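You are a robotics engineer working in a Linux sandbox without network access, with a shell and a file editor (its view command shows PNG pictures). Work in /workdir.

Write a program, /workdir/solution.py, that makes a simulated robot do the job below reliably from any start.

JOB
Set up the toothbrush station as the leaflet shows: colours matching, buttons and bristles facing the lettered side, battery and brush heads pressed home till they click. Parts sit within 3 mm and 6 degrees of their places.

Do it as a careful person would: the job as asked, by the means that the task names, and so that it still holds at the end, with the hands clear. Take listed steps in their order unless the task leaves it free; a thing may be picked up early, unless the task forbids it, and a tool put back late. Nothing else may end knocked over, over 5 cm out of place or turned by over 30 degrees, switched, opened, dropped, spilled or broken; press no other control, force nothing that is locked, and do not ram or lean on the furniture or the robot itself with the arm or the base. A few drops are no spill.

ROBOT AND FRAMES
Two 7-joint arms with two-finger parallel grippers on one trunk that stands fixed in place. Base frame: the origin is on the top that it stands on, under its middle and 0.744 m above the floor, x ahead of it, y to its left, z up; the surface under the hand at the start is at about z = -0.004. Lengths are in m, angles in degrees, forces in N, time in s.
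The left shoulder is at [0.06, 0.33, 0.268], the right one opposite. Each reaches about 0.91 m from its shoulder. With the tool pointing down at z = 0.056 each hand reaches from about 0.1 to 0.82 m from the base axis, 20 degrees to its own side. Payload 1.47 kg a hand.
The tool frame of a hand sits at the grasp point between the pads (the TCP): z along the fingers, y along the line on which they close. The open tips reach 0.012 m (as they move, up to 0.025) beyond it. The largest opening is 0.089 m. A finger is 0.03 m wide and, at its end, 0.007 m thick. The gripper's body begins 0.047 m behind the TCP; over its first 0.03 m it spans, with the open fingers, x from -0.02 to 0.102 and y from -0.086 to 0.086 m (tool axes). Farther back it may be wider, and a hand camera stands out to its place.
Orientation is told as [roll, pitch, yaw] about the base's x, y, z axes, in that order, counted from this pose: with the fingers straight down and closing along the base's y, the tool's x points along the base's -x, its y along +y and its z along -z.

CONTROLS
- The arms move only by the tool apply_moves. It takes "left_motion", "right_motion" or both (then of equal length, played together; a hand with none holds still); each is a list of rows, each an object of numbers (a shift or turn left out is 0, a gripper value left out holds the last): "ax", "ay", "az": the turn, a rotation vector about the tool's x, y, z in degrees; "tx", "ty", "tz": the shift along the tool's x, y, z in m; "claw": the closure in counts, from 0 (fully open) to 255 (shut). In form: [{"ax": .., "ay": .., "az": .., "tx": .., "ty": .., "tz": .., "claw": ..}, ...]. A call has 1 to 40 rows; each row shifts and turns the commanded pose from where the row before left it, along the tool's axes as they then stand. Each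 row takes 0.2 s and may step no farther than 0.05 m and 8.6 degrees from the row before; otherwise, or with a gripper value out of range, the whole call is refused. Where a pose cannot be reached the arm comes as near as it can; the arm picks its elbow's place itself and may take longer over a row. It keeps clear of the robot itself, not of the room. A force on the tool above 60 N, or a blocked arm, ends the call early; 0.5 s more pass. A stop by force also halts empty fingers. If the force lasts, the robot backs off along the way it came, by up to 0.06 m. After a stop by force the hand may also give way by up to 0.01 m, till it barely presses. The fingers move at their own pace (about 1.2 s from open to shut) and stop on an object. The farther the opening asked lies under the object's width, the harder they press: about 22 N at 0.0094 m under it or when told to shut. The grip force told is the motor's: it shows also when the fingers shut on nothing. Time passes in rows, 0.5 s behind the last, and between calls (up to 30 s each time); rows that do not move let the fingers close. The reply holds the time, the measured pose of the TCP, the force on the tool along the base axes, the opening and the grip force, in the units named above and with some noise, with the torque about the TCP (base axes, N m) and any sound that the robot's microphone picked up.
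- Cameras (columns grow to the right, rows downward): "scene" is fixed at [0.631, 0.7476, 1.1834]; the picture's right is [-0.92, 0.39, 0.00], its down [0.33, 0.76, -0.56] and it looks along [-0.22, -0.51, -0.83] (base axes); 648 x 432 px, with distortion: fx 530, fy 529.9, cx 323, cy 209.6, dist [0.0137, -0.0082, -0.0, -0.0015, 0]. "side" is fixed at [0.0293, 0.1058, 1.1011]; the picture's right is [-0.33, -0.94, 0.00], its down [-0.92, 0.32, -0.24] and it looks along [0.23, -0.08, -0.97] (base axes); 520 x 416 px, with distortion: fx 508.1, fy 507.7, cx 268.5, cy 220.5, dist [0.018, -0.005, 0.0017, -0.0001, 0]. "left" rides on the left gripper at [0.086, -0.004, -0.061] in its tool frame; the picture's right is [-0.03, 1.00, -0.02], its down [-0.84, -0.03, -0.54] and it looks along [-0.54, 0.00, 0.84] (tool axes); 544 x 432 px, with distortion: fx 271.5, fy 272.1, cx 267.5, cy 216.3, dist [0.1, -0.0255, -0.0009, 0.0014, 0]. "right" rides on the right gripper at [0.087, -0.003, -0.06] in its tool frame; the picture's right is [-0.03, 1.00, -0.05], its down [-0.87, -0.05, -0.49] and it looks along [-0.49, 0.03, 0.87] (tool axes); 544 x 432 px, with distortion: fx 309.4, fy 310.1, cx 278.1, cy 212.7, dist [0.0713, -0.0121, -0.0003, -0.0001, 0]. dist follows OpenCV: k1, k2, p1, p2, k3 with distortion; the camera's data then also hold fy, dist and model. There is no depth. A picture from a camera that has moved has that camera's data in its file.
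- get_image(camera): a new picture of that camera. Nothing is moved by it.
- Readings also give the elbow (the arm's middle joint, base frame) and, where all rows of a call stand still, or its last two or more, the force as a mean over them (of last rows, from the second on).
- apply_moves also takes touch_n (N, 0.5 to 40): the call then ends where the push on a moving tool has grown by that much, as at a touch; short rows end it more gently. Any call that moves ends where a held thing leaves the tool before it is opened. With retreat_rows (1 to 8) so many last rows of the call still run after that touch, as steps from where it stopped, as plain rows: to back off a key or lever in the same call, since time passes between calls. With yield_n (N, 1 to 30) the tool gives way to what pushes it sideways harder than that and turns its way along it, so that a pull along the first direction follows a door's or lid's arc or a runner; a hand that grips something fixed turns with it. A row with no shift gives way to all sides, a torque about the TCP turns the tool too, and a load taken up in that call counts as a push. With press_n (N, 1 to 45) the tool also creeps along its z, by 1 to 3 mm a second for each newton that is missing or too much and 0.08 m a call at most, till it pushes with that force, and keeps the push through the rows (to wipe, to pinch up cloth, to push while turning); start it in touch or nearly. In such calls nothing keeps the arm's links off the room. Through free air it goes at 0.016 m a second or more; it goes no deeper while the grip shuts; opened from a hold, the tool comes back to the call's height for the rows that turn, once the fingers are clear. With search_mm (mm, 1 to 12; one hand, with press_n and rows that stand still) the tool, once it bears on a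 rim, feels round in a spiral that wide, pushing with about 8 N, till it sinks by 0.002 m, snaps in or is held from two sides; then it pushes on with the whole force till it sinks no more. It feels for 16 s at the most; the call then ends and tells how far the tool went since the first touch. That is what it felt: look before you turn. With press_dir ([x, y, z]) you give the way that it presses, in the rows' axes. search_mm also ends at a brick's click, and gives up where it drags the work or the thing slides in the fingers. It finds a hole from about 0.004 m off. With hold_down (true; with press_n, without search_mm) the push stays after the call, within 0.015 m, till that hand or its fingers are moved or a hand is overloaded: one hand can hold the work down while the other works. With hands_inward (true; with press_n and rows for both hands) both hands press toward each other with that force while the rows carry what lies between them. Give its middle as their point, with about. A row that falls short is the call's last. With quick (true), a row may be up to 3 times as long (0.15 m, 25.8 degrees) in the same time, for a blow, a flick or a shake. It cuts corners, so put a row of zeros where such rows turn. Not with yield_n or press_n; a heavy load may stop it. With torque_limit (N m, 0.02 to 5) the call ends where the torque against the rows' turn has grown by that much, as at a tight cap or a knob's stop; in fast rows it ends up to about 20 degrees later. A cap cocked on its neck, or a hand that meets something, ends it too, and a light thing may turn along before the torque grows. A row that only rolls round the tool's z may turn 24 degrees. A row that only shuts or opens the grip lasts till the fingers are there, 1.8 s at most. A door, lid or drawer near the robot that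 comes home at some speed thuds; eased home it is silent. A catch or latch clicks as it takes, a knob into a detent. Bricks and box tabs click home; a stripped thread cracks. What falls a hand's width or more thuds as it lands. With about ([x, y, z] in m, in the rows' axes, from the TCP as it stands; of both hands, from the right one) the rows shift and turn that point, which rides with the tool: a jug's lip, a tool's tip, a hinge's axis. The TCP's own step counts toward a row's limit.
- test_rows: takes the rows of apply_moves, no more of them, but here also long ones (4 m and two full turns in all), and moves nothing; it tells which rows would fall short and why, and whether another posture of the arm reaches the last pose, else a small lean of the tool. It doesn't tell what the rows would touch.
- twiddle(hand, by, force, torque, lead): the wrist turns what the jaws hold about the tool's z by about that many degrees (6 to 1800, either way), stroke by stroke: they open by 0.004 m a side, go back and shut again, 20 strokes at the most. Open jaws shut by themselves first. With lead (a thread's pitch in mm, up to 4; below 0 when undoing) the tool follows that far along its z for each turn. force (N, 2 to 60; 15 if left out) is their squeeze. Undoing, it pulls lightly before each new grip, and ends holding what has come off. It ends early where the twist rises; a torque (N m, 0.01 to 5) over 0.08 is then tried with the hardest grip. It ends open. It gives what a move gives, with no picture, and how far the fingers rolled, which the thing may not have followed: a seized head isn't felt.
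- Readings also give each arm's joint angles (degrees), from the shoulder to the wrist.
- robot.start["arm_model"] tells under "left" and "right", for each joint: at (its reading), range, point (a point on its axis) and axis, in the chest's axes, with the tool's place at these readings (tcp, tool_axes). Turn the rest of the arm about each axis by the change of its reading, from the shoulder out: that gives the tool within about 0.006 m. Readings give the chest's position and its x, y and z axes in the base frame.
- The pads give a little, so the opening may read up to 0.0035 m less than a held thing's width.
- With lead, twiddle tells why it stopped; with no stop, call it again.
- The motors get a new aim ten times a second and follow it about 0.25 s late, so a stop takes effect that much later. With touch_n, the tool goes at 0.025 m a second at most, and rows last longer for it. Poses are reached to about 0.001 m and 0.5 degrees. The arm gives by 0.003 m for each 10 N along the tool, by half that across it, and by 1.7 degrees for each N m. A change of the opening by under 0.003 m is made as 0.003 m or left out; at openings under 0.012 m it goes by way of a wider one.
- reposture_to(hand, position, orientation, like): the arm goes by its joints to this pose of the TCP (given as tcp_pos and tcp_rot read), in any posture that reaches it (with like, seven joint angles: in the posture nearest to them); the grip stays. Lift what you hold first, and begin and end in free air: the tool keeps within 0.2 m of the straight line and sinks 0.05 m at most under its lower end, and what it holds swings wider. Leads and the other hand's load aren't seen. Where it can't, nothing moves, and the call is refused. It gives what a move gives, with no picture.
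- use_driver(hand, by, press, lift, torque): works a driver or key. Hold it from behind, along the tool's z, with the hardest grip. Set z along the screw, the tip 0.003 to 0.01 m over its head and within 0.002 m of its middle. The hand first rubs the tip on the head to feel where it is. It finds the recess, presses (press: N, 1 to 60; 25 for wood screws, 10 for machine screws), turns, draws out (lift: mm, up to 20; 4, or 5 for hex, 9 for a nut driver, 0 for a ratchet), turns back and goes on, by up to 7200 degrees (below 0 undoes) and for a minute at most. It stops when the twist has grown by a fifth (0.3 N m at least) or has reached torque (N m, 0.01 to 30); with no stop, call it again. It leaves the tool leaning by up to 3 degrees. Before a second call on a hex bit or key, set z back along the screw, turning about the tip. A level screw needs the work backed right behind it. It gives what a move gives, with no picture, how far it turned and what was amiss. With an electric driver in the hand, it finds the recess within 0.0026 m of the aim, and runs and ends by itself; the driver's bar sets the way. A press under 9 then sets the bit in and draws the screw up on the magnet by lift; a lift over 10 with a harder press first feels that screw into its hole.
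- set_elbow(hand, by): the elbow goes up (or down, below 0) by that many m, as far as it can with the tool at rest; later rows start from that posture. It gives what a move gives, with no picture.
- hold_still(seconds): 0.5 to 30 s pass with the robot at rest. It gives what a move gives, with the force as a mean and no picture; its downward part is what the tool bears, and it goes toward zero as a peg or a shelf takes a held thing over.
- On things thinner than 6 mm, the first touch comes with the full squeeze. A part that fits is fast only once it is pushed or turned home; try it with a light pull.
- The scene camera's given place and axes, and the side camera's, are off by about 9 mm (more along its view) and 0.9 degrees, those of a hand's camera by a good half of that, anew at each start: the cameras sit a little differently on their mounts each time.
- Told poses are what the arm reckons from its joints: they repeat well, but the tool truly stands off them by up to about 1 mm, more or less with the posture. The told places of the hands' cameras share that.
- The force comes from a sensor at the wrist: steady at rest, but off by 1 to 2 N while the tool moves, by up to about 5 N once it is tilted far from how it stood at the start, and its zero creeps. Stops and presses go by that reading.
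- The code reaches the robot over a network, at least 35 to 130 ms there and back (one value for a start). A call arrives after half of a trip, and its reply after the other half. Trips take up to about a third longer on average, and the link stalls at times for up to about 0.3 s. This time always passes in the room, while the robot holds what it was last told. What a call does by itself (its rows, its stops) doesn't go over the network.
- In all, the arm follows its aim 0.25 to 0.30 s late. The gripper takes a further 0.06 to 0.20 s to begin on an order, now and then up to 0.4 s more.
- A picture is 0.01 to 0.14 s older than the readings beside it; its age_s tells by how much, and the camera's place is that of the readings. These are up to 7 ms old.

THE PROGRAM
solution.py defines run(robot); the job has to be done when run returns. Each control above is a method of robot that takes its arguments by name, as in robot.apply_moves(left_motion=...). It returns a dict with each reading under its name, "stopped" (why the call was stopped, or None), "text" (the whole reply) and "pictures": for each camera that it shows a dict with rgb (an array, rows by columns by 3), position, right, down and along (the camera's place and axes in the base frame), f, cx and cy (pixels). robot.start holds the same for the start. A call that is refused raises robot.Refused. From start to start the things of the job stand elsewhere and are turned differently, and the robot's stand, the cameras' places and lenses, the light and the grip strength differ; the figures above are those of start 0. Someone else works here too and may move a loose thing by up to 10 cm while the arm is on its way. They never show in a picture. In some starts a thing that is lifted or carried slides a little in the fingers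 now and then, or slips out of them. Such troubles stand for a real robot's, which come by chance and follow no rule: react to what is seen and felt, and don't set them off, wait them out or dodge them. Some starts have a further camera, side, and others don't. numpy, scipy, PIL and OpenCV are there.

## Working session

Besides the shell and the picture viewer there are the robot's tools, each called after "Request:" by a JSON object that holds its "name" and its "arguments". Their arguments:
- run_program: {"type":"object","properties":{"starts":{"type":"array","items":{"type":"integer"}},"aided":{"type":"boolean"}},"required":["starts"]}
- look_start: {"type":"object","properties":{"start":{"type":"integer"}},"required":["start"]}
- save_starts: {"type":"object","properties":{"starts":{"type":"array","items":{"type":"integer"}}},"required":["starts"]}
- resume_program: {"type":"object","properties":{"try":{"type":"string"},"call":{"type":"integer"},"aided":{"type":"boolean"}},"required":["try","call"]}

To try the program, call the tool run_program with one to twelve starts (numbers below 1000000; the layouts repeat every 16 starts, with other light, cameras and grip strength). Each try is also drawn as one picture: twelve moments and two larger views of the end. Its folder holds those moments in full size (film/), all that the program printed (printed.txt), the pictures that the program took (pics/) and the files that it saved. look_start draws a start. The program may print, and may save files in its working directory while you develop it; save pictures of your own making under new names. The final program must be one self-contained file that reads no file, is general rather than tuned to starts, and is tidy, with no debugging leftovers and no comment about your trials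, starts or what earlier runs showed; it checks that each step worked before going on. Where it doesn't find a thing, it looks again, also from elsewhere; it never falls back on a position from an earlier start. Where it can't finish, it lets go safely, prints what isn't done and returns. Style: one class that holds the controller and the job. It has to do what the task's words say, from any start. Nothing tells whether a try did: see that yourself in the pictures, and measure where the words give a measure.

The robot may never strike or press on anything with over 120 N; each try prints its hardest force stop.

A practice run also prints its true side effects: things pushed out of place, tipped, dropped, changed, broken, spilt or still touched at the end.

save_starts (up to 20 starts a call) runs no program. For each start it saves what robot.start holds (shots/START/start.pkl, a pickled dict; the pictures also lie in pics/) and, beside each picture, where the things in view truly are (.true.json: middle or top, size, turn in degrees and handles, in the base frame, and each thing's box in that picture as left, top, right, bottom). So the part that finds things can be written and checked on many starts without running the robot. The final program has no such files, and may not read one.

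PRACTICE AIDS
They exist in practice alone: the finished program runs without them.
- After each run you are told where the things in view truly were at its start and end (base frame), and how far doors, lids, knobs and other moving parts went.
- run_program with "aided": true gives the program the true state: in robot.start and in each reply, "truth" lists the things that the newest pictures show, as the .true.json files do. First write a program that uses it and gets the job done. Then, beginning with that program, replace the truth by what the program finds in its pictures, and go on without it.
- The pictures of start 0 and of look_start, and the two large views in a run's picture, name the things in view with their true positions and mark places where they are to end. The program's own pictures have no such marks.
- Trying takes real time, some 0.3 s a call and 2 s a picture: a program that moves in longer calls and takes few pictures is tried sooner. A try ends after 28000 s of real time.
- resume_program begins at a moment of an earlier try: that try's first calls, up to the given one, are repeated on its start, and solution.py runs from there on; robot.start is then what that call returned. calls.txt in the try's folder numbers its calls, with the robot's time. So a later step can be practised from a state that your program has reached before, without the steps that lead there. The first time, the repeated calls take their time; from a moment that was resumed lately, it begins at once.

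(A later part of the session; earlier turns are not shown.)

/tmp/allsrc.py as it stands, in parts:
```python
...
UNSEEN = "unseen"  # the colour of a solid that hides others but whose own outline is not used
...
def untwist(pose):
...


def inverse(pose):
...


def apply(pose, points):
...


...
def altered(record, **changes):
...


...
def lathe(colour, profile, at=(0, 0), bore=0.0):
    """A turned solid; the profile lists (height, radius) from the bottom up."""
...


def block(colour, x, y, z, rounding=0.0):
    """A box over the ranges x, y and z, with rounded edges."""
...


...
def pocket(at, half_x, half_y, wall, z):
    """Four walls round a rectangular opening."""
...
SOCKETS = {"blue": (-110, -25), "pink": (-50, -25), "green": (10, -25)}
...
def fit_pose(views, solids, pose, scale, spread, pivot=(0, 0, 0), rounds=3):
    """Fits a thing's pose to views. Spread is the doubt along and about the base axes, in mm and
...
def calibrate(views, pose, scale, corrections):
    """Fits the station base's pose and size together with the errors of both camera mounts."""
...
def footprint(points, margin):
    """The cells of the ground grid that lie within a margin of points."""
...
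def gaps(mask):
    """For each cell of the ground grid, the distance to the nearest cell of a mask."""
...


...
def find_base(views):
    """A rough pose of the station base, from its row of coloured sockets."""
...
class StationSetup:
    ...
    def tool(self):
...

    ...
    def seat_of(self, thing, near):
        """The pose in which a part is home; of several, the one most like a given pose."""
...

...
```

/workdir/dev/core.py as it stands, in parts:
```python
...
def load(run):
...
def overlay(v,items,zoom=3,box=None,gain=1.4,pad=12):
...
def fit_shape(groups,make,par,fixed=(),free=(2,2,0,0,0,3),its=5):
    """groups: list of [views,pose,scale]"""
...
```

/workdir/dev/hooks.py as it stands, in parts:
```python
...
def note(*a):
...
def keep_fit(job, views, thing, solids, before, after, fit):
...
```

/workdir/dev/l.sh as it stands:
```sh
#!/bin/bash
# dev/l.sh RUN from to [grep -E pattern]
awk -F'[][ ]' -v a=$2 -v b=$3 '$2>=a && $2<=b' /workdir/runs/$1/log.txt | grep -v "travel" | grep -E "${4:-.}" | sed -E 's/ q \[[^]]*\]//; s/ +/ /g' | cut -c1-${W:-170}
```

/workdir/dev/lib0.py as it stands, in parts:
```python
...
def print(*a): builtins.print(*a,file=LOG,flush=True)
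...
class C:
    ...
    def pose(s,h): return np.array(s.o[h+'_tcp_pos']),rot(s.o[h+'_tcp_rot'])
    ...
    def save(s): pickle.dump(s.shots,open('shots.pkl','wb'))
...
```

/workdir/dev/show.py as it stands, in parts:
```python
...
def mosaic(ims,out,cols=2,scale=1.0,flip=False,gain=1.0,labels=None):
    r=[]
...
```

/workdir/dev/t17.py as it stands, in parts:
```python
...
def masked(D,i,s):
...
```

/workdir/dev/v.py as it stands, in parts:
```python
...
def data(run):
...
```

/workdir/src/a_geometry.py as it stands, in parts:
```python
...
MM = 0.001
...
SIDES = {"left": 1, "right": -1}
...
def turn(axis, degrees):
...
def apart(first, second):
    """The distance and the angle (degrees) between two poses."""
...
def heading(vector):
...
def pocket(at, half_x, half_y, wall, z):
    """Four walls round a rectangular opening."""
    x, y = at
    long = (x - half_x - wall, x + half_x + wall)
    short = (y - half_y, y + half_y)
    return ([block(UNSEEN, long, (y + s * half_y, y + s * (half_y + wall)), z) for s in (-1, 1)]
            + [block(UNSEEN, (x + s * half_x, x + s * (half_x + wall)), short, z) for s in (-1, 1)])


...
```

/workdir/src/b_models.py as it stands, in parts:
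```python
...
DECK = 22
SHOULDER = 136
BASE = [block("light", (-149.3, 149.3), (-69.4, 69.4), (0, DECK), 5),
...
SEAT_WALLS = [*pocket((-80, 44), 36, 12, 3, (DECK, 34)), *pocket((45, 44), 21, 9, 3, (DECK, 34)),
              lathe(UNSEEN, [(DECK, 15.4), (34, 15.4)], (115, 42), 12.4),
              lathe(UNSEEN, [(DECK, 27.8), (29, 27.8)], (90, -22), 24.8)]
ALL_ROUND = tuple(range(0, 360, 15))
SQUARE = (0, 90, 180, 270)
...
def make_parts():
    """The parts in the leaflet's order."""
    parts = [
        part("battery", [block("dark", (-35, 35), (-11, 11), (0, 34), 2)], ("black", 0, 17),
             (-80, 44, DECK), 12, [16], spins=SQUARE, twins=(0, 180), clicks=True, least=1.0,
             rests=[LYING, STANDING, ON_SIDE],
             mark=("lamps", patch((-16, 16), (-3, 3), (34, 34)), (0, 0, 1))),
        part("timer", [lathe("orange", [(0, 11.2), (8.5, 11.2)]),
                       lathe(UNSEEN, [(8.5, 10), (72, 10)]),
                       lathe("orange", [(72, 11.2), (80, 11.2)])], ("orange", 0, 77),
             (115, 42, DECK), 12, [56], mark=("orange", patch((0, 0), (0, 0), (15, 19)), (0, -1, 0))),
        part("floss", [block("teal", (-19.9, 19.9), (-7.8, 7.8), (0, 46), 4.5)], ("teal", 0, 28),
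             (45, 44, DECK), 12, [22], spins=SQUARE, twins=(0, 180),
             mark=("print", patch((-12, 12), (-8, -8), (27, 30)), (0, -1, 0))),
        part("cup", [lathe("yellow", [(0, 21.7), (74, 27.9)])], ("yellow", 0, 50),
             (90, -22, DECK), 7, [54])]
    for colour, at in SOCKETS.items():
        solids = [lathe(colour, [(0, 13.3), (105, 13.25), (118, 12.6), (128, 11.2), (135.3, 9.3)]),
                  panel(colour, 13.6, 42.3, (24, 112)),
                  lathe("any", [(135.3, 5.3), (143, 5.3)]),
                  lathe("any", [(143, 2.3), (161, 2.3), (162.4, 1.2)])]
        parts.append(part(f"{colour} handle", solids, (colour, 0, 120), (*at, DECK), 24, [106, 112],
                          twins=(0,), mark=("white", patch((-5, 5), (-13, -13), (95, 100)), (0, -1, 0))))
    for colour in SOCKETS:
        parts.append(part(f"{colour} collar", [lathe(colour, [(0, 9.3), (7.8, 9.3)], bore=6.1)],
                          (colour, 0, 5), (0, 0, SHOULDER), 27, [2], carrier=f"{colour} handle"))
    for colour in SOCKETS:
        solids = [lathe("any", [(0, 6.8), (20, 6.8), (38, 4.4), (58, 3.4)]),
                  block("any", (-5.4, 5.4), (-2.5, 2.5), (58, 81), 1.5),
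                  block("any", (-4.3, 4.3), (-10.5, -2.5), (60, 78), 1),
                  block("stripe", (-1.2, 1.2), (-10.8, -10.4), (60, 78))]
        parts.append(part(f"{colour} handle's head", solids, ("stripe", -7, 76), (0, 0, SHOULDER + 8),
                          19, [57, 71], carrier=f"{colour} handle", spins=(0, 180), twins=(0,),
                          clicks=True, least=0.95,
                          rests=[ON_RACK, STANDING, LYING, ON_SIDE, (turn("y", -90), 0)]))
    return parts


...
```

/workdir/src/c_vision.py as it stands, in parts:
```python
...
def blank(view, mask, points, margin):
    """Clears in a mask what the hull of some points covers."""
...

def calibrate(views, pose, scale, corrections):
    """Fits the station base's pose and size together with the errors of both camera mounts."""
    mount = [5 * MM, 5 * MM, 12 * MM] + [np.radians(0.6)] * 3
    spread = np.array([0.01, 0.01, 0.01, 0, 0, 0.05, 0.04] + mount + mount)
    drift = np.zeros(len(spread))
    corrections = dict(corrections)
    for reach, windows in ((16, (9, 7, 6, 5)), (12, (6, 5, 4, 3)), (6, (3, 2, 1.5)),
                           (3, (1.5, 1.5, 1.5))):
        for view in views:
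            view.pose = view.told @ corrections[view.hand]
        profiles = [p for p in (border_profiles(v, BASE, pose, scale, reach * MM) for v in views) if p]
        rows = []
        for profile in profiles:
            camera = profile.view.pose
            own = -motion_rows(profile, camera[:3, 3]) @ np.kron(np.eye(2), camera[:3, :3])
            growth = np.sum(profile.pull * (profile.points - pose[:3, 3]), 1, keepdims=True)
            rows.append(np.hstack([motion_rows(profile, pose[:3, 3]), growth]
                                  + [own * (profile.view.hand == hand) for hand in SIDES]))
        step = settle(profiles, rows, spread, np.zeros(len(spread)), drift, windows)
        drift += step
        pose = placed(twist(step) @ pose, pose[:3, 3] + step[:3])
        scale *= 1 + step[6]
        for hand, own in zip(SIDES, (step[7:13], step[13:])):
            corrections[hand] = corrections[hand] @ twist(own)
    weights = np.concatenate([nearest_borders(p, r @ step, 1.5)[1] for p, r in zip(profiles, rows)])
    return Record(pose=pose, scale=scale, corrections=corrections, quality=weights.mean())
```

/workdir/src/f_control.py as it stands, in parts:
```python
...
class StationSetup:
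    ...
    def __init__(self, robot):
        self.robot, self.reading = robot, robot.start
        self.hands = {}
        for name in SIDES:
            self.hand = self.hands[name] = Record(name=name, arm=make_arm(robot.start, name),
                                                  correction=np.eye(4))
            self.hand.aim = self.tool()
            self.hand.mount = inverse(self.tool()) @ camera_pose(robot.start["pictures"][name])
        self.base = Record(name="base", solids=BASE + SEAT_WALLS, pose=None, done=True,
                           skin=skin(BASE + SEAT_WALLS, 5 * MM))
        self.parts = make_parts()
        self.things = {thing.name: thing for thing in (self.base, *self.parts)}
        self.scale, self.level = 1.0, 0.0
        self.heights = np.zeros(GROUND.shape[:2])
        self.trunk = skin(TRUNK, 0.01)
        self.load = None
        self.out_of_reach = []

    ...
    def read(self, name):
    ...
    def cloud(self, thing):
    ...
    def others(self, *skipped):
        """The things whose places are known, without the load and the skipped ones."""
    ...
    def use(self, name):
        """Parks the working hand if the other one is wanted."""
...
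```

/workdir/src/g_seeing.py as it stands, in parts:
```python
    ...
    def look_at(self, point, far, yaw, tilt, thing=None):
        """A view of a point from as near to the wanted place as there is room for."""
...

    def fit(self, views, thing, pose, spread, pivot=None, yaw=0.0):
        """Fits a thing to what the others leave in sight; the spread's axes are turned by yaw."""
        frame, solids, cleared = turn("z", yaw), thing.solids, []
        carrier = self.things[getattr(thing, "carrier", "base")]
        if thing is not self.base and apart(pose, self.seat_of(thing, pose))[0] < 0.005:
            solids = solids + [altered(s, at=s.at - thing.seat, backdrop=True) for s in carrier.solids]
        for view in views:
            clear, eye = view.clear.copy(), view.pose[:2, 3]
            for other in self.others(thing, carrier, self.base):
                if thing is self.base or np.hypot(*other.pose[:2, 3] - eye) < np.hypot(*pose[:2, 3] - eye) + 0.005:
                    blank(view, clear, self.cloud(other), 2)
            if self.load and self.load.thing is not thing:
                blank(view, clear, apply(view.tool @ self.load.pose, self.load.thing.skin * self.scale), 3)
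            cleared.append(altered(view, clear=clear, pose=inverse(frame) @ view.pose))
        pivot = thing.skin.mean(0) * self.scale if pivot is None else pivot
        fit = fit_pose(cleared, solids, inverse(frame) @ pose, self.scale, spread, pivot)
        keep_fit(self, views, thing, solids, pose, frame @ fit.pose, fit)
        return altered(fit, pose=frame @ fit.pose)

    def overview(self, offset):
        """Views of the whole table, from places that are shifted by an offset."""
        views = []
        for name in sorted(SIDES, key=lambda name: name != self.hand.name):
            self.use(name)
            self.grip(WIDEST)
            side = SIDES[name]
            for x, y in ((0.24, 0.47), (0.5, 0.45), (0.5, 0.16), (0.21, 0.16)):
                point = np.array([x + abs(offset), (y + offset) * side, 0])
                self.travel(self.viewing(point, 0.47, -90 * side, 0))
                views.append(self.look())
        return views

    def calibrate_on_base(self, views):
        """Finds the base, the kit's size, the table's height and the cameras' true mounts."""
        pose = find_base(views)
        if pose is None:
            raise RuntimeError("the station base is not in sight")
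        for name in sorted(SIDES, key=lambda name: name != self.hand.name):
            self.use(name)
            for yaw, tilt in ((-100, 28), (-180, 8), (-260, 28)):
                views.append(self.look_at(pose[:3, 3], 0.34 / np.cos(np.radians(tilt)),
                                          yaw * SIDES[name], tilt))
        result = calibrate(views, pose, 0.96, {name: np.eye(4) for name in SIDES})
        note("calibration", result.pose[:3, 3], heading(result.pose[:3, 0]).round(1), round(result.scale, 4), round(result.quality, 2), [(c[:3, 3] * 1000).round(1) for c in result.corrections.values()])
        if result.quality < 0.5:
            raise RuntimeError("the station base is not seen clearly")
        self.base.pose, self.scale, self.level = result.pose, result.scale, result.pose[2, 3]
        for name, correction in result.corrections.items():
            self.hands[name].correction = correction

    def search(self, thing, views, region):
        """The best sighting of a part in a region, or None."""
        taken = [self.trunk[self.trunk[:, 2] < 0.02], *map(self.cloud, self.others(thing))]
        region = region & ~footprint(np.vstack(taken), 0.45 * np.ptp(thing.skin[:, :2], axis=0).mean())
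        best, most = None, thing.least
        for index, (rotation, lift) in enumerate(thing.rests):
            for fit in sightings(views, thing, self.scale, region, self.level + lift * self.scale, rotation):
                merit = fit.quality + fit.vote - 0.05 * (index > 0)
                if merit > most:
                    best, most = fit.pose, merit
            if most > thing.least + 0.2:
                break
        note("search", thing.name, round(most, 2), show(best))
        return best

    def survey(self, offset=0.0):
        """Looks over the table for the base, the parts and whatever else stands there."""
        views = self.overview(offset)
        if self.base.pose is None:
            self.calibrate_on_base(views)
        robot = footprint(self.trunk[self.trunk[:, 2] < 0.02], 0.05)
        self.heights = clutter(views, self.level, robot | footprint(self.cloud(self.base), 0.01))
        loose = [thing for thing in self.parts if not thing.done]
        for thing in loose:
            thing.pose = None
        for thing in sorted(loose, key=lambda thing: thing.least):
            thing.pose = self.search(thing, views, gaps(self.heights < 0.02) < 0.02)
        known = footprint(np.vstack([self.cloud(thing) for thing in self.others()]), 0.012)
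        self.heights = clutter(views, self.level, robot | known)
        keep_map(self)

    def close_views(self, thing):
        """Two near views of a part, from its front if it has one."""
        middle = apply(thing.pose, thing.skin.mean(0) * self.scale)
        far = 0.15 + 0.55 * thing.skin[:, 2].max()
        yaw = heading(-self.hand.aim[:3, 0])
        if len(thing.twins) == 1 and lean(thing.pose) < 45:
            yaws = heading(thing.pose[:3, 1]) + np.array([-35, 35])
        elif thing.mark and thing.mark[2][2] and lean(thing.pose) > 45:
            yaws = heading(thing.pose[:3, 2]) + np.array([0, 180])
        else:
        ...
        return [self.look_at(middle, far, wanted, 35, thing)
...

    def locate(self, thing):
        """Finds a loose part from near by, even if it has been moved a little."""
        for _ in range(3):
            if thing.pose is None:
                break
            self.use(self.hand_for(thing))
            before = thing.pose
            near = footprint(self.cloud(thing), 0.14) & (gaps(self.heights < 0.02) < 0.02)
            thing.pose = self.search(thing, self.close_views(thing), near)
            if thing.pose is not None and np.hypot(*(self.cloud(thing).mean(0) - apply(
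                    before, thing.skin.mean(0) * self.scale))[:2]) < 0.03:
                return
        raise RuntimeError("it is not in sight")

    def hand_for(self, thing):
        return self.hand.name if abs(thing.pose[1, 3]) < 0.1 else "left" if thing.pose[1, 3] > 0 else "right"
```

```bash
cd /workdir && cat > dev/t18.py <<'E'
from t17 import *
import core
def make(p):
    return [block("light", (-p.hx, p.hx), (-p.hy, p.hy), (0, p.deck), p.rnd),
        *(lathe(c, [(p.deck, p.R), (p.H, p.R)], (p.sx+k*p.pitch,p.sy), p.r) for k,c in zip((-1,0,1),SOCKETS)),
        *[altered(s,colour='grey') for s in [*pocket((p.bx, p.by), p.bhx, p.bhy, p.wall, (p.deck, p.bh)), *pocket((p.fx, p.fy), p.fhx, p.fhy, p.wall, (p.deck, p.fh)),
              lathe(UNSEEN, [(p.deck, p.tR), (p.th, p.tR)], (p.tx, p.ty), p.tr),
              lathe(UNSEEN, [(p.deck, p.cR), (p.ch, p.cR)], (p.cx, p.cy), p.cr)]]]
par=dict(hx=149.3,hy=69.4,deck=22,rnd=5,R=18.3,H=46,sx=-50,pitch=60,sy=-25,r=14.3,bx=-80,by=44,bhx=36,bhy=12,wall=3,bh=34,fx=45,fy=44,fhx=21,fhy=9,fh=34,tR=15.4,th=34,tx=115,ty=42,tr=12.4,cR=27.8,ch=29,cx=90,cy=-22,cr=24.8)
G=[]
for run,first in (('009_start12',22),('009_start1',23)):
    D=data(run);m=D['maps'][0];s=m['scale']
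    fs=[f for f in D['fits'] if f['name']=='base' and f['views'][0]>=first]
    ids=[i for i in sorted({i for f in fs for i in f['views']}) if i<85]
    G.append([[masked(D,i,s) for i in ids],fs[0]['pose'],s,m['corrections']])
for it in range(3):
    core.BASE=make(Record(**par))
    for g in G:
        r=calibrate(*g);g[1:]=r.pose,r.scale,r.corrections
        print(r.pose[:3,3],round(r.scale,4),round(r.quality,3),[(untwist(c)*[1e3,1e3,1e3,57.3,57.3,57.3]).round(2) for c in r.corrections.values()])
    par=fit_shape([g[:3] for g in G],make,par,fixed=('sx','sy','pitch','deck'),free=(2,2,2,0,0,1),its=3)
ims=[]
for g,ids in zip(G,((35,),(37,))):
    for v in g[0]:
        if v.index in ids: ims.append(overlay(v,[(make(Record(**par)),g[1],g[2])],zoom=1.7,box='full'))
    out=[]
    for v in g[0]:
        f=fit_pose([v],make(Record(**par)),g[1],g[2],(2,2,2,0,0,.3),apply(inverse(g[1]),v.tool[:3,3])*[1,1,0])
        if f.share>.25: out.append(f"{v.index}{v.hand[0]} {((f.pose-g[1])[:3,3]*1000).round(1)}")
    print('; '.join(out))
mosaic(ims,'viz/v.png')
E
time python dev/t18.py
```

```text
[ 0.1978 -0.038  -0.0011] 0.9963 0.677 [array([ 3.28,  1.32,  8.44, -0.24, -0.16, -0.1 ]), array([-4.46, -0.45, -6.4 , -0.11,  0.06,  0.28])]
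[ 0.218   0.0024 -0.0025] 0.9465 0.661 [array([ 3.15,  2.89, -9.65,  0.76, -0.  ,  0.11]), array([-2.98,  4.08, -7.14, -0.45, -0.51, -0.58])]
{'hx': 149.55, 'hy': 69.74, 'deck': 22.0, 'rnd': 7.11, 'R': 18.19, 'H': 45.39, 'sx': -50.0, 'pitch': 60.0, 'sy': -25.0, 'r': 14.45, 'bx': -80.41, 'by': 43.73, 'bhx': 36.93, 'bhy': 12.29, 'wall': 2.24, 'bh': 33.17, 'fx': 45.35, 'fy': 43.64, 'fhx': 21.54, 'fhy': 9.49, 'fh': 30.41, 'tR': 15.53, 'th': 31.3, 'tx': 115.14, 'ty': 41.91, 'tr': 14.68, 'cR': 28.01, 'ch': 27.72, 'cx': 90.15, 'cy': -22.17, 'cr': 26.77} q 0.624
[ 0.1978 -0.038  -0.0011] 0.9976 0.693 [array([ 3.24,  0.76,  8.78, -0.26, -0.15, -0.11]), array([-4.27, -0.31, -6.  , -0.  ,  0.02,  0.2 ])]
[ 0.2178  0.0021 -0.0018] 0.9447 0.697 [array([ 2.35,  1.99, -9.44,  0.6 ,  0.05,  0.18]), array([-3.05,  3.88, -6.58, -0.48, -0.49, -0.59])]
{'hx': 149.57, 'hy': 69.78, 'deck': 22.0, 'rnd': 7.46, 'R': 18.19, 'H': 45.13, 'sx': -50.0, 'pitch': 60.0, 'sy': -25.0, 'r': 14.46, 'bx': -80.59, 'by': 43.73, 'bhx': 36.9, 'bhy': 12.21, 'wall': 2.35, 'bh': 32.68, 'fx': 45.39, 'fy': 43.63, 'fhx': 21.48, 'fhy': 9.4, 'fh': 29.82, 'tR': 15.61, 'th': 31.29, 'tx': 115.27, 'ty': 41.93, 'tr': 14.66, 'cR': 28.08, 'ch': 27.46, 'cx': 90.15, 'cy': -22.23, 'cr': 26.86} q 0.625
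[ 0.1978 -0.038  -0.0011] 0.9978 0.694 [array([ 3.25,  0.61,  8.88, -0.27, -0.15, -0.12]), array([-4.36, -0.36, -5.92,  0.01,  0.04,  0.19])]
[ 0.2177  0.002  -0.0015] 0.9444 0.697 [array([ 2.35,  0.66, -9.73,  0.36,  0.05,  0.11]), array([-3.04,  3.82, -6.58, -0.51, -0.5 , -0.6 ])]
{'hx': 149.57, 'hy': 69.78, 'deck': 22.0, 'rnd': 7.54, 'R': 18.21, 'H': 45.01, 'sx': -50.0, 'pitch': 60.0, 'sy': -25.0, 'r': 14.46, 'bx': -80.81, 'by': 43.74, 'bhx': 37.01, 'bhy': 12.21, 'wall': 2.37, 'bh': 32.37, 'fx': 45.38, 'fy': 43.64, 'fhx': 21.46, 'fhy': 9.38, 'fh': 29.67, 'tR': 15.61, 'th': 31.27, 'tx': 115.31, 'ty': 41.95, 'tr': 14.64, 'cR': 28.09, 'ch': 27.43, 'cx': 90.14, 'cy': -22.24, 'cr': 26.89} q 0.626
22r [ 0.2 -1.   0.2]; 23r [ 0.3 -0.8  0.1]; 27r [ 0.1 -0.1  0.3]; 28r [ 0.2  0.1 -0. ]; 30r [ 0.2 -0.1  0.1]; 31r [ 0.5  0.4 -0.2]; 35r [-0.2  0.1 -0.3]; 36r [-0.5  0.1 -0.4]; 38r [0.1 0.1 0.1]; 39r [ 0.6 -0.3  0.1]; 43r [-0.  -0.5  0.2]; 44r [-0.  -0.4  0.1]; 46r [ 0.1 -0.1  0.3]; 47r [ 0.2 -0.6 -0.4]; 51l [-0.1  0.1 -0.1]; 53l [-0.3  0.2  0.1]; 54l [-0.2  0.6  0. ]; 58l [ 0.1  0.3 -0.3]; 59l [ 0.1  0.2 -0.3]; 61l [-0.   0.2 -0.2]; 62l [0.3 0.7 0.2]; 66l [ 0.3 -0.2  0.2]; 68l [0.6 0.5 0.2]; 69l [0.4 0.8 0. ]; 75l [-0.8  0.2 -0.6]; 76l [0.1 2.5 0.3]
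23r [-0.1 -0.1  0.6]; 24r [-0.1  0.   0.3]; 28r [ 0.2 -0.   0.7]; 29r [-0.1  0.   0.7]; 31r [ 0.2 -0.4  0.6]; 32r [-0.2 -0.   0.5]; 36r [-0.3  0.  -0. ]; 37r [-0.1  0.3 -0.1]; 39r [ 0.3 -0.4  0.5]; 40r [ 0.  -0.2 -0. ]; 42r [ 0.1 -0.  -0. ]; 43r [ 0.1 -0.1 -0.1]; 45r [-0.  -0.5 -0. ]; 46r [ 0. -0. -0.]; 51r [-0.2 -0.2 -0. ]; 53r [-0.3 -0.   0.4]; 54r [ 0.2 -0.1 -0.1]; 61r [-0.3 -0.3  0.3]; 65l [-0.5  0.2  0.3]; 66l [ 0.3 -0.3  1.1]; 68l [0.6 0.4 0.7]; 69l [-0.1  1.7  0.7]; 73l [-0.9  1.5  0.1]; 75l [0.2 0.1 0.9]; 76l [0.2 2.3 0.3]; 80l [0.1 0.5 1.1]; 82l [-0.1 -0.   1.3]; 83l [-0.2  0.7 -1.4]
real	3m23.421s
user	3m29.993s
sys	0m1.615s
```

View /workdir/viz/v.png

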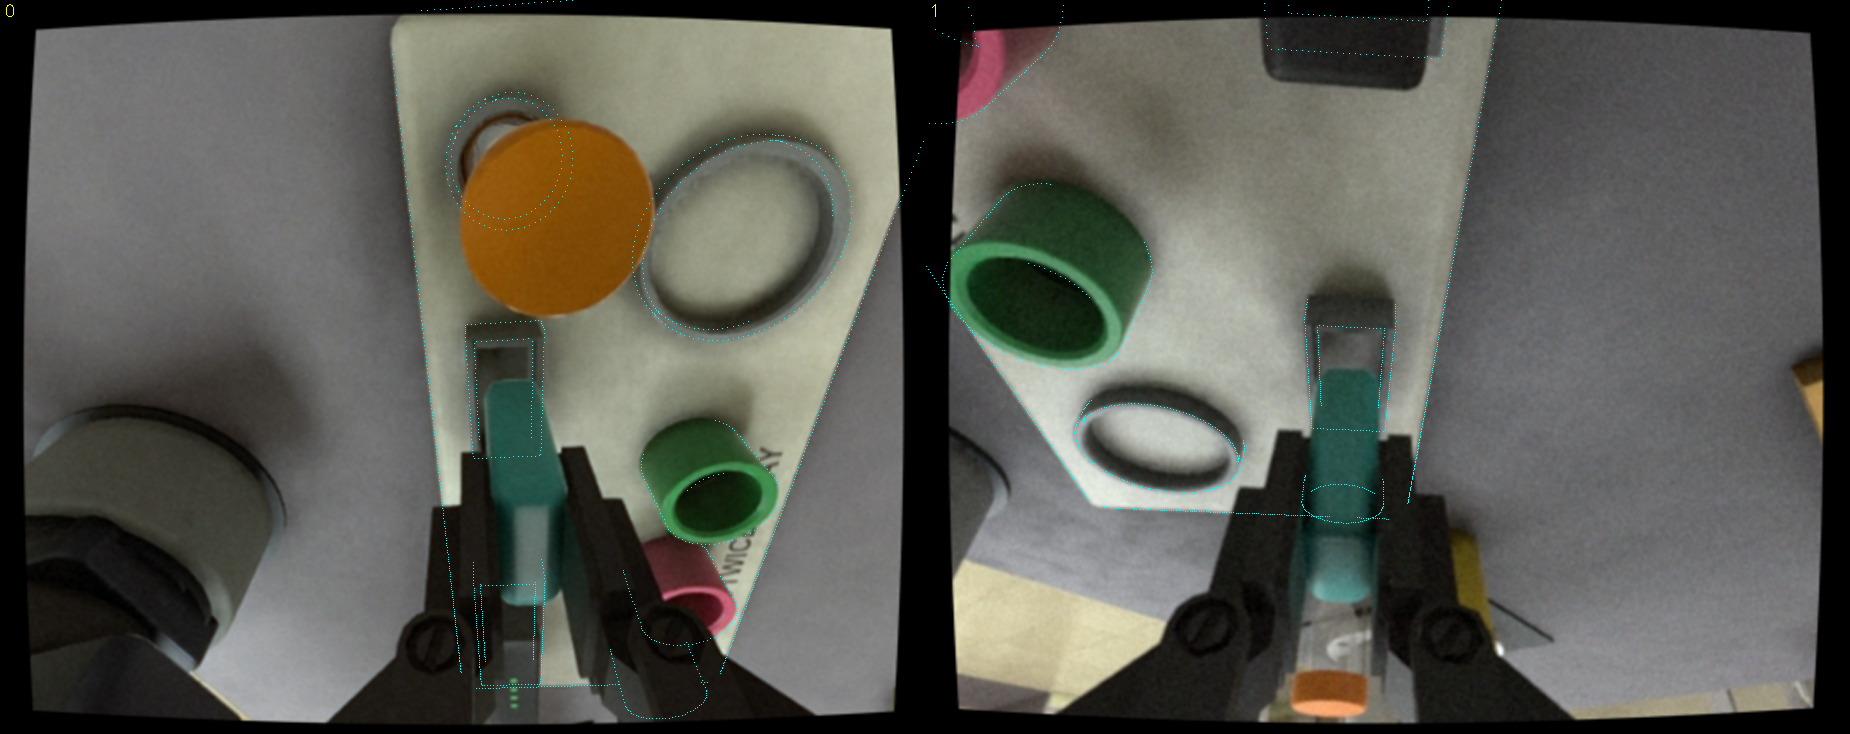

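```bash
cd /workdir && grep -E "truth green toothbrush" runs/009_start12/log.txt | cut -c1-100; dev/l.sh 009_start12 428 436 "fit|truth|TROUB"; dev/l.sh 009_start12 455 475 "fit|truth|HOVER|GAP"; dev/l.sh 009_start1 578 604 "fit|truth|HOVER|GAP"; dev/l.sh 009_start1 386 393 "truth|search";  dev/l.sh 009_start1 434 443
```

```text
[7 14]    truth green toothbrush handle [0.277, 0.247, 0.08] -110.0 0
[307 483]    truth green toothbrush handle [0.225, -0.036, 0.135] 72.0 1
[309 484]    truth green toothbrush handle [0.225, -0.036, 0.13] 72.0 0
[316 494]    truth green toothbrush handle [0.225, -0.035, 0.102] 72.0 0
[561 982]    truth green toothbrush handle [0.225, -0.035, 0.102] 78.0 0
[429 664] fit 55 blue handle's head [91] q 0.85 sh 1.00 d [ 1.1 0.4 -0. ] [ 0. -0. 0.8] [ 0.3591 -0.3569 0.0103] yaw -77.4 lean 0.0
[435 675] truth brush head [0.188, -0.151, 0.231] 73.0 1
[435 675] fit 56 blue handle's head [92] q 0.72 sh 0.70 d [-1.1 0.1 -0.4] [0.4 0.4 4.7] [ 0.1861 -0.1506 0.1919] yaw 77.8 lean 0.5
[435 675] fit 57 blue handle [92] q 0.25 sh 0.58 d [ 0.2 -0.8 0. ] [-0. 0. 0.] [ 0.1876 -0.1507 0.0211] yaw 72.1 lean 0.1
[435 675] TROUBLE blue handle's head its seat has moved install>move_on>insert>align
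[456 708] fit 58 blue handle's head [95] q 0.61 sh 1.00 d [ 0.6 -0.3 -0. ] [0. 0. 4.3] [ 0.498 -0.3989 0.0003] yaw 51.3 lean 0.0
[462 718] fit 59 blue handle's head [96] q 0.81 sh 0.57 d [-0.4 1.4 -0.3] [0.5 0. 0.6] [ 0.1862 -0.1494 0.1919] yaw 73.4 lean 0.4
[462 718] fit 60 blue handle [96] q 0.25 sh 0.61 d [-0.5 -1.4 0. ] [-0. 0.1 0. ] [ 0.1869 -0.1513 0.0211] yaw 72.2 lean 0.2
[464 719] truth brush head [0.188, -0.151, 0.226] 73.0 1
[464 719] HOVER [-0.5 -0.3 22.3] [ 0.1867 -0.1508 0.1871] yaw 72.8 lean 0.4
[465 720] GAP blue handle's head [-0.2 0.2 19.7]
[466 738] GAP2 blue handle's head [ 1.8 0.9 19.9] False
[468 739] fit 61 blue handle's head [98] q 0.79 sh 0.57 d [ 0.4 0.4 -0.3] [-0. 0. 0.] [ 0.1871 -0.1512 0.1885] yaw 73.1 lean 0.3
[468 739] fit 62 blue handle [98] q 0.33 sh 0.58 d [0.3 0.3 0. ] [-0. 0. 0.] [ 0.1871 -0.1511 0.0211] yaw 72.2 lean 0.2
[470 740] fit 63 blue handle's head [99] q 0.78 sh 0.59 d [-0.4 -0.3 -0. ] [ 0.1 0.1 -0. ] [ 0.1863 -0.1519 0.1925] yaw 73.1 lean 0.5
[470 740] fit 64 blue handle [99] q 0.28 sh 0.59 d [-0.3 -0.3 0. ] [-0. 0. -0.] [ 0.1869 -0.1514 0.0211] yaw 72.2 lean 0.2
[472 741] HOVER [-0.3 -0.2 22.2] [ 0.1869 -0.1514 0.187 ] yaw 72.6 lean 0.2
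[473 743] GAP blue handle's head [ 0.1 0.3 13.1]
[474 746] GAP2 blue handle's head [0.9 1. 6.4] False
[578 1003] truth brush head [0.192, 0.012, 0.217] -129.0 0
[578 1003] fit 85 green handle's head [124] q 0.69 sh 0.60 d [-0.3 0.3 -0.1] [0.4 0.1 1.1] [0.193 0.0105 0.179 ] yaw -128.6 lean 0.4
[578 1003] fit 86 green handle [124] q 0.46 sh 0.58 d [ 1.2 -2.6 -0. ] [ 0. -0.1 -0. ] [0.1947 0.0077 0.0171] yaw -129.6 lean 0.2
[580 1004] truth brush head [0.194, 0.009, 0.218] -130.0 1
[580 1004] fit 87 green handle's head [125] q 0.70 sh 0.62 d [ 0.3 -0.1 0.3] [ 0.5 0.1 -0. ] [0.1951 0.0084 0.1795] yaw -129.6 lean 0.3
[580 1004] fit 88 green handle [125] q 0.41 sh 0.57 d [ 0.1 -0.2 -0. ] [-0. -0. 0.1] [0.1947 0.0075 0.0171] yaw -129.5 lean 0.2
[582 1004] truth brush head [0.194, 0.008, 0.212] -130.0 1
[582 1004] truth brush head [0.265, 0.097, 0.192] -130.0 0
[582 1004] HOVER [-0. -0.3 22.1] [0.1953 0.0065 0.1742] yaw -129.6 lean 0.4
[583 1006] GAP green handle's head [ 0.3 0.4 18.3]
[584 1023] GAP2 green handle's head [ 1.8 0. 18.2] False
[586 1024] truth brush head [0.193, 0.006, 0.213] -130.0 1
[586 1024] fit 89 green handle's head [127] q 0.65 sh 0.67 d [-0.8 -0.1 0.1] [-0.2 -0.1 0.1] [0.1935 0.0046 0.1748] yaw -128.7 lean 0.5
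[586 1024] fit 90 green handle [127] q 0.48 sh 0.57 d [0. 0.3 0. ] [-0. 0. 0.1] [0.1948 0.0078 0.0171] yaw -129.4 lean 0.2
[588 1025] fit 91 green handle's head [128] q 0.69 sh 0.63 d [0.2 0.1 0.1] [ 0.3 -0.1 -0.7] [0.1939 0.0081 0.1791] yaw -130.4 lean 0.1
[588 1025] fit 92 green handle [128] q 0.41 sh 0.57 d [-0.1 0.1 -0. ] [-0. -0. -0.] [0.1947 0.0079 0.0171] yaw -129.4 lean 0.2
[590 1026] HOVER [-0.4 -0.6 21. ] [0.1943 0.0067 0.1732] yaw -129.9 lean 0.1
[591 1027] GAP green handle's head [-0.4 0.5 18.2]
[592 1046] GAP2 green handle's head [0.1 2.7 2.8] False
[601 1059] truth brush head [0.192, 0.01, 0.192] -130.0 1
[604 1063] fit 93 base [130, 131] q 0.70 sh 0.83 d [-0.5 -0.5 0. ] [-0. 0. -0.] [ 0.2178 0.001 -0.0022] yaw -129.7 lean 0.0
[604 1063] fit 94 green handle's head [130, 131] q 0.77 sh 1.59 d [-0.9 1.3 0.8] [-0.2 0.8 -4.4] [0.1939 0.0088 0.1529] yaw -134.1 lean 0.8
[390 694] truth blue brush collar [0.341, 0.24, 0.001] -156.0 0
[393 698] truth blue brush collar [0.321, 0.208, 0.001] -156.0 0
[393 698] search blue collar 0.8 None
[435 748] PLAN green collar home cost 0.8 pitch -15 spin 75 open 0.035 [0.1948 0.0094 0.1447] yaw -54.9 lean 0.0
[436 754] . apply l 1 [0.3359, 0.2905, 0.128] [0.0, -6.9, -175.1] F [0.2, 0.5, 0.3] w 0.0356 
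[438 756] . apply l 5 [0.3103, 0.2869, 0.0503] [-0.2, -14.9, 164.7] F [0.2, 0.6, 0.2] w 0.0356 
[439 756] fit 64 green collar [95] q 0.81 sh 1.00 d [-0.5 -0.2 -0. ] [-0. -0. -0.] [ 0.3111 0.286 -0.0022] yaw 0.0 lean 0.0
[440 758] . apply l 2 {'touch_n': 6} [0.3091, 0.286, 0.0278] [-0.2, -14.8, 164.8] F [0.1, 0.6, 0.3] w 0.0356 
[441 759] . apply l 1 [0.309, 0.2859, 0.028] [0.0, -14.9, 164.9] F [0.2, 0.6, 1.0] w 0.0176 
[441 759] gripped 0.0173 0.0176
[442 760] . apply l 1 [0.309, 0.286, 0.0583] [0.0, -14.7, 164.9] F [0.4, 0.6, -0.3] w 0.0 {'stopped': 'stopped in row 1 (left hand): the held thing left the tool;='}
[442 760] TROUBLE green collar it slipped out of the fingers install>move_on>take>go>follow>arrived
[443 761] . apply l 1 [0.3092, 0.286, 0.0583] [0.0, -14.8, 164.9] F [0.6, 0.4, -0.1] w 0.0121 
```

```bash
cd /workdir && python dev/v.py 009_start12 fits 56 57 59 60 && cp viz/v.png viz/a.png && python dev/v.py 009_start1 fits 87 88 94 && python -c "
from PIL import Image;import numpy as np
a,b=[np.array(Image.open(f'viz/{n}.png')) for n in 'av'];w=max(a.shape[1],b.shape[1])
Image.fromarray(np.vstack([np.pad(x,((0,0),(0,w-x.shape[1]),(0,0))) for x in (a,b)])).save('viz/v.png')"; dev/l.sh 009_start1 443 470 "truth|search|PLAN"
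```

```text
[448 766] truth green brush collar [0.276, 0.288, 0.001] -10.0 0
[451 770] search green collar 1.28 [ 0.2754 0.2894 -0.0022] yaw 0.0 lean 0.0
[457 777] search green collar 1.23 [ 0.2757 0.2891 -0.0022] yaw 0.0 lean 0.0
[459 777] PLAN green collar home cost 1.2 pitch 15 spin -135 open 0.035 [0.1948 0.0094 0.1447] yaw 155.1 lean 0.0
```

View /workdir/viz/v.png

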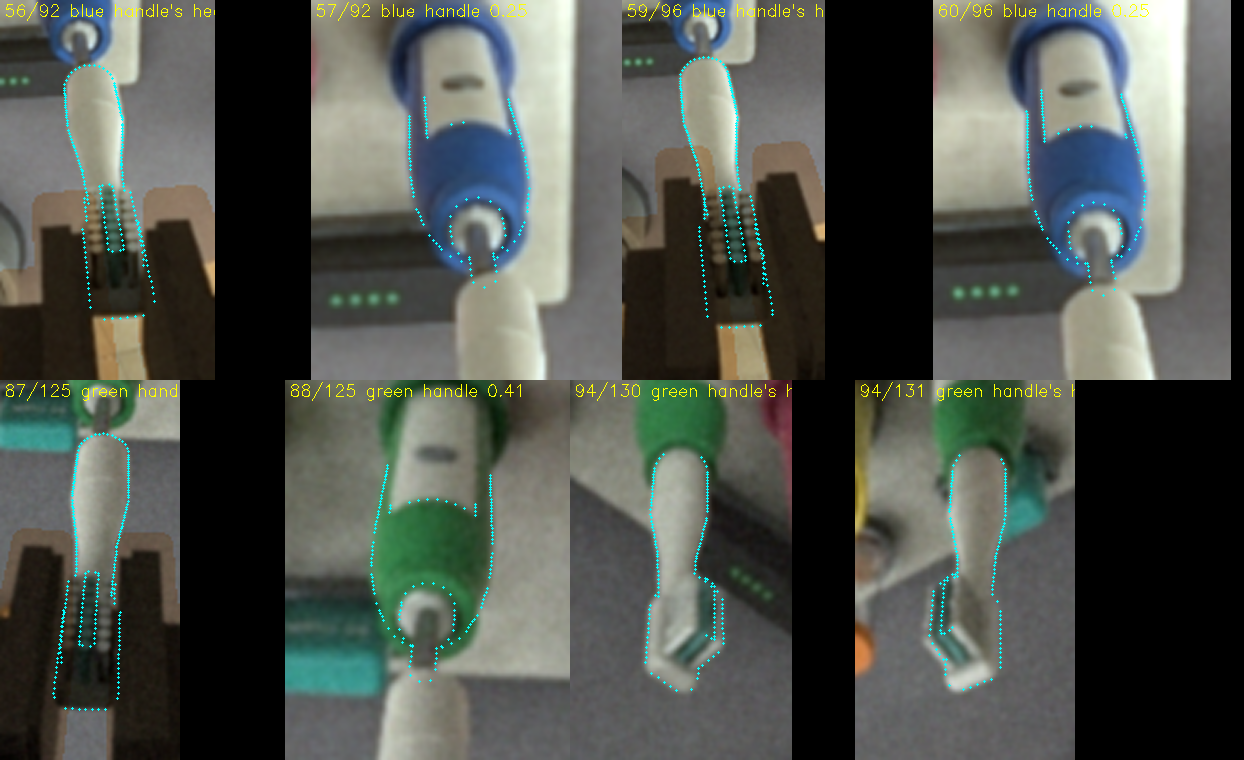

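```bash
cd /workdir && cat > dev/ed.py <<'E'
def sub(path,*pairs):
    p='/workdir/'+path;s=open(p).read()
    for a,b in zip(pairs[::2],pairs[1::2]):
        assert s.count(a)==1,(s.count(a),a)
        s=s.replace(a,b)
    open(p,'w').write(s)
def between(path,start,end,new):
    p='/workdir/'+path;s=open(p).read()
    a=s.index(start);b=s.index(end,a+1)
    open(p,'w').write(s[:a]+new+s[b:])
E
cd dev && python - <<'E'
from ed import *
between('src/b_models.py','SHOULDER = 136','ALL_ROUND =','''SHOULDER, NECK = 134, 143  # heights on a handle at which its collar and its head sit
BASE = [block("light", (-149.6, 149.6), (-69.8, 69.8), (0, DECK), 7),
        *(lathe(colour, [(DECK, 18.2), (45, 18.2)], at, 14.4) for colour, at in SOCKETS.items()),
        *pocket((-80, 43.9), 36.5, 12.2, 2.4, (DECK, 32)), *pocket((45, 43.9), 21.4, 9.3, 2.4, (DECK, 30)),
        lathe("grey", [(DECK, 15.5), (31.5, 15.5)], (115, 42), 12.8),
        lathe("grey", [(DECK, 28), (27.8, 28)], (90, -22), 25.3)]
''')
sub('src/b_models.py','(-80, 44, DECK), 12,','(-80, 44, DECK), 10,','(115, 42, DECK), 12,','(115, 42, DECK), 10,','(45, 44, DECK), 12,','(45, 44, DECK), 8,',
 '(90, -22, DECK), 7,','(90, -22, DECK), 6,','(*at, DECK), 24,','(*at, DECK), 23,','(0, 0, SHOULDER + 8)','(0, 0, NECK)','(0, 0, SHOULDER), 27,','(0, 0, SHOULDER), 28,',
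 '(128, 11.2), (135.3, 9.3)','(128, 11.2), (SHOULDER, 9.5)','[(135.3, 5.3), (143, 5.3)]','[(SHOULDER, 5.3), (NECK, 5.3)]','[(143, 2.3),','[(NECK, 2.3),')
sub('src/a_geometry.py','[block(UNSEEN, long,','[block("grey", long,','[block(UNSEEN, (x + s','[block("grey", (x + s')
sub('src/f_control.py','''solids=BASE + SEAT_WALLS, pose=None, done=True,
                           skin=skin(BASE + SEAT_WALLS, 5 * MM))''','''solids=BASE, skin=skin(BASE, 5 * MM), carrier="base",
                           pose=None, done=True)''')
sub('src/c_vision.py','def calibrate(views, pose, scale, corrections):','def calibrate(views, pose, scale, corrections, reaches):',
'''    for reach, windows in ((16, (9, 7, 6, 5)), (12, (6, 5, 4, 3)), (6, (3, 2, 1.5)),
                           (3, (1.5, 1.5, 1.5))):
''','''    for reach in reaches:
        windows = np.maximum(reach * np.array([0.55, 0.45, 0.35, 0.27]), 1.5)
''')
between('src/g_seeing.py','    def fit(','    def overview','''    def uncovered(self, view, thing, pose):
        """A view without what other things may hide of a thing."""
        clear, eye = view.clear.copy(), view.pose[:2, 3]
        for other in self.others(thing, self.things[thing.carrier], self.base):
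            nearer = np.hypot(*other.pose[:2, 3] - eye) < np.hypot(*pose[:2, 3] - eye) - 0.005
            if thing is self.base or nearer:
                blank(view, clear, self.cloud(other)[other.skin[:, 2] >= other.done * other.entry], 2)
        if self.load and self.load.thing is not thing:
            blank(view, clear, apply(view.tool @ self.load.pose, self.load.thing.skin * self.scale), 3)
        return altered(view, clear=clear)

    def company(self, thing, pose):
        """The solids that are joined to a thing at this pose, in its frame."""
        if thing is self.base:
            return []
        solids = [altered(solid, at=solid.at + other.seat) for other in self.parts
                  if other.done and other.carrier == thing.name for solid in other.solids]
        if apart(pose, self.seat_of(thing, pose))[0] < 0.005:
            solids += [altered(solid, at=solid.at - thing.seat, backdrop=True)
                       for solid in self.things[thing.carrier].solids]
        return solids

    def fit(self, views, thing, pose, spread, pivot=None, yaw=0.0):
        """Fits a thing to what the others leave in sight; the spread's axes are turned by yaw."""
        frame, solids = turn("z", yaw), thing.solids + self.company(thing, pose)
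        turned = [altered(self.uncovered(view, thing, pose), pose=inverse(frame) @ view.pose)
                  for view in views]
        pivot = thing.skin.mean(0) * self.scale if pivot is None else pivot
        fit = fit_pose(turned, solids, inverse(frame) @ pose, self.scale, spread, pivot)
        keep_fit(self, views, thing, solids, pose, frame @ fit.pose, fit)
        return altered(fit, pose=frame @ fit.pose)

''')
between('src/g_seeing.py','    def calibrate_on_base','    def search','''    def base_views(self, sights):
        """Views of the base by both hands; a sight is a point on it, a distance, a yaw and a tilt."""
        views = []
        for name in sorted(SIDES, key=lambda name: name != self.hand.name):
            self.use(name)
            for point, far, yaw, tilt in sights:
                point = apply(self.base.pose, np.array(point) * MM)
                views.append(self.look_at(point, far, yaw * SIDES[name], tilt))
        return views

    def calibrate_on(self, views, reaches):
        """Finds the base's pose, the kit's size, the table's height and the cameras' true mounts."""
        result = calibrate([self.uncovered(view, self.base, self.base.pose) for view in views],
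                           self.base.pose, self.scale,
                           {name: hand.correction for name, hand in self.hands.items()}, reaches)
        note("calibration", result.pose[:3, 3], heading(result.pose[:3, 0]).round(1), round(result.scale, 4), round(result.quality, 2), [(untwist(c) * [1e3, 1e3, 1e3, 57.3, 57.3, 57.3]).round(1) for c in result.corrections.values()])
        if result.quality < 0.45:
            raise RuntimeError("the station base is not seen clearly")
        self.base.pose, self.scale, self.level = result.pose, result.scale, result.pose[2, 3]
        for name, correction in result.corrections.items():
            self.hands[name].correction = correction
        for view in views:
            view.pose = view.told @ result.corrections[view.hand]

    def get_ready(self, offset):
        """Surveys the table and calibrates, first from afar and then from near by."""
        views = self.overview(offset)
        self.base.pose = find_base(views)
        if self.base.pose is None:
            raise RuntimeError("the station base is not in sight")
        over = self.base_views([((0, 0, 0), 0.385, -100, 28), ((0, 0, 0), 0.345, -180, 8),
                                ((0, 0, 0), 0.385, -260, 28)])
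        self.calibrate_on(views + over, (16, 12, 6, 3))
        self.survey(views + over)
        points = sorted([(-95, 10, 35), (-30, 0, 35), (35, 10, 35)], key=lambda p: -apply(self.base.pose, p)[1])
        near = self.base_views([(points[0], 0.16, -110, 35), (points[1], 0.2, -180, 20),
                                (points[2], 0.16, -250, 35)])
        self.calibrate_on(over + near, (5, 3, 2, 2))

''')
sub('src/g_seeing.py','''    def survey(self, offset=0.0):
        """Looks over the table for the base, the parts and whatever else stands there."""
        views = self.overview(offset)
        if self.base.pose is None:
            self.calibrate_on_base(views)
''','''    def survey(self, views):
        """Searches views of the whole table for the loose parts and whatever else stands there."""
''','def close_views(self, thing):','def close_views(self, thing, farther=0.0):','far = 0.15 + 0.55 * thing.skin[:, 2].max()','far = 0.15 + 0.55 * thing.skin[:, 2].max() + farther')
between('src/g_seeing.py','    def locate(','    def hand_for','''    def locate(self, thing):
        """Finds a loose part from near by; where it has been moved, first from farther off."""
        farther = 0.0
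        for _ in range(6):
            self.use(self.hand_for(thing))
            before = self.cloud(thing)
            near = footprint(before, 0.15) & (gaps(self.heights < 0.02) < 0.02)
            found = self.search(thing, self.close_views(thing, farther), near)
            if found is not None:
                thing.pose = found
                if not farther and np.hypot(*(self.cloud(thing) - before).mean(0)[:2]) < 0.03:
                    return
                farther = 0.0
            elif farther < 0.15:
                farther += 0.1
            else:
                break
        thing.pose = None
        raise RuntimeError("it is not in sight")

''')
sub('src/f_control.py','self.scale, self.level = 1.0, 0.0','self.scale, self.level = 0.96, 0.0')
E
```

```text
(no output)
```

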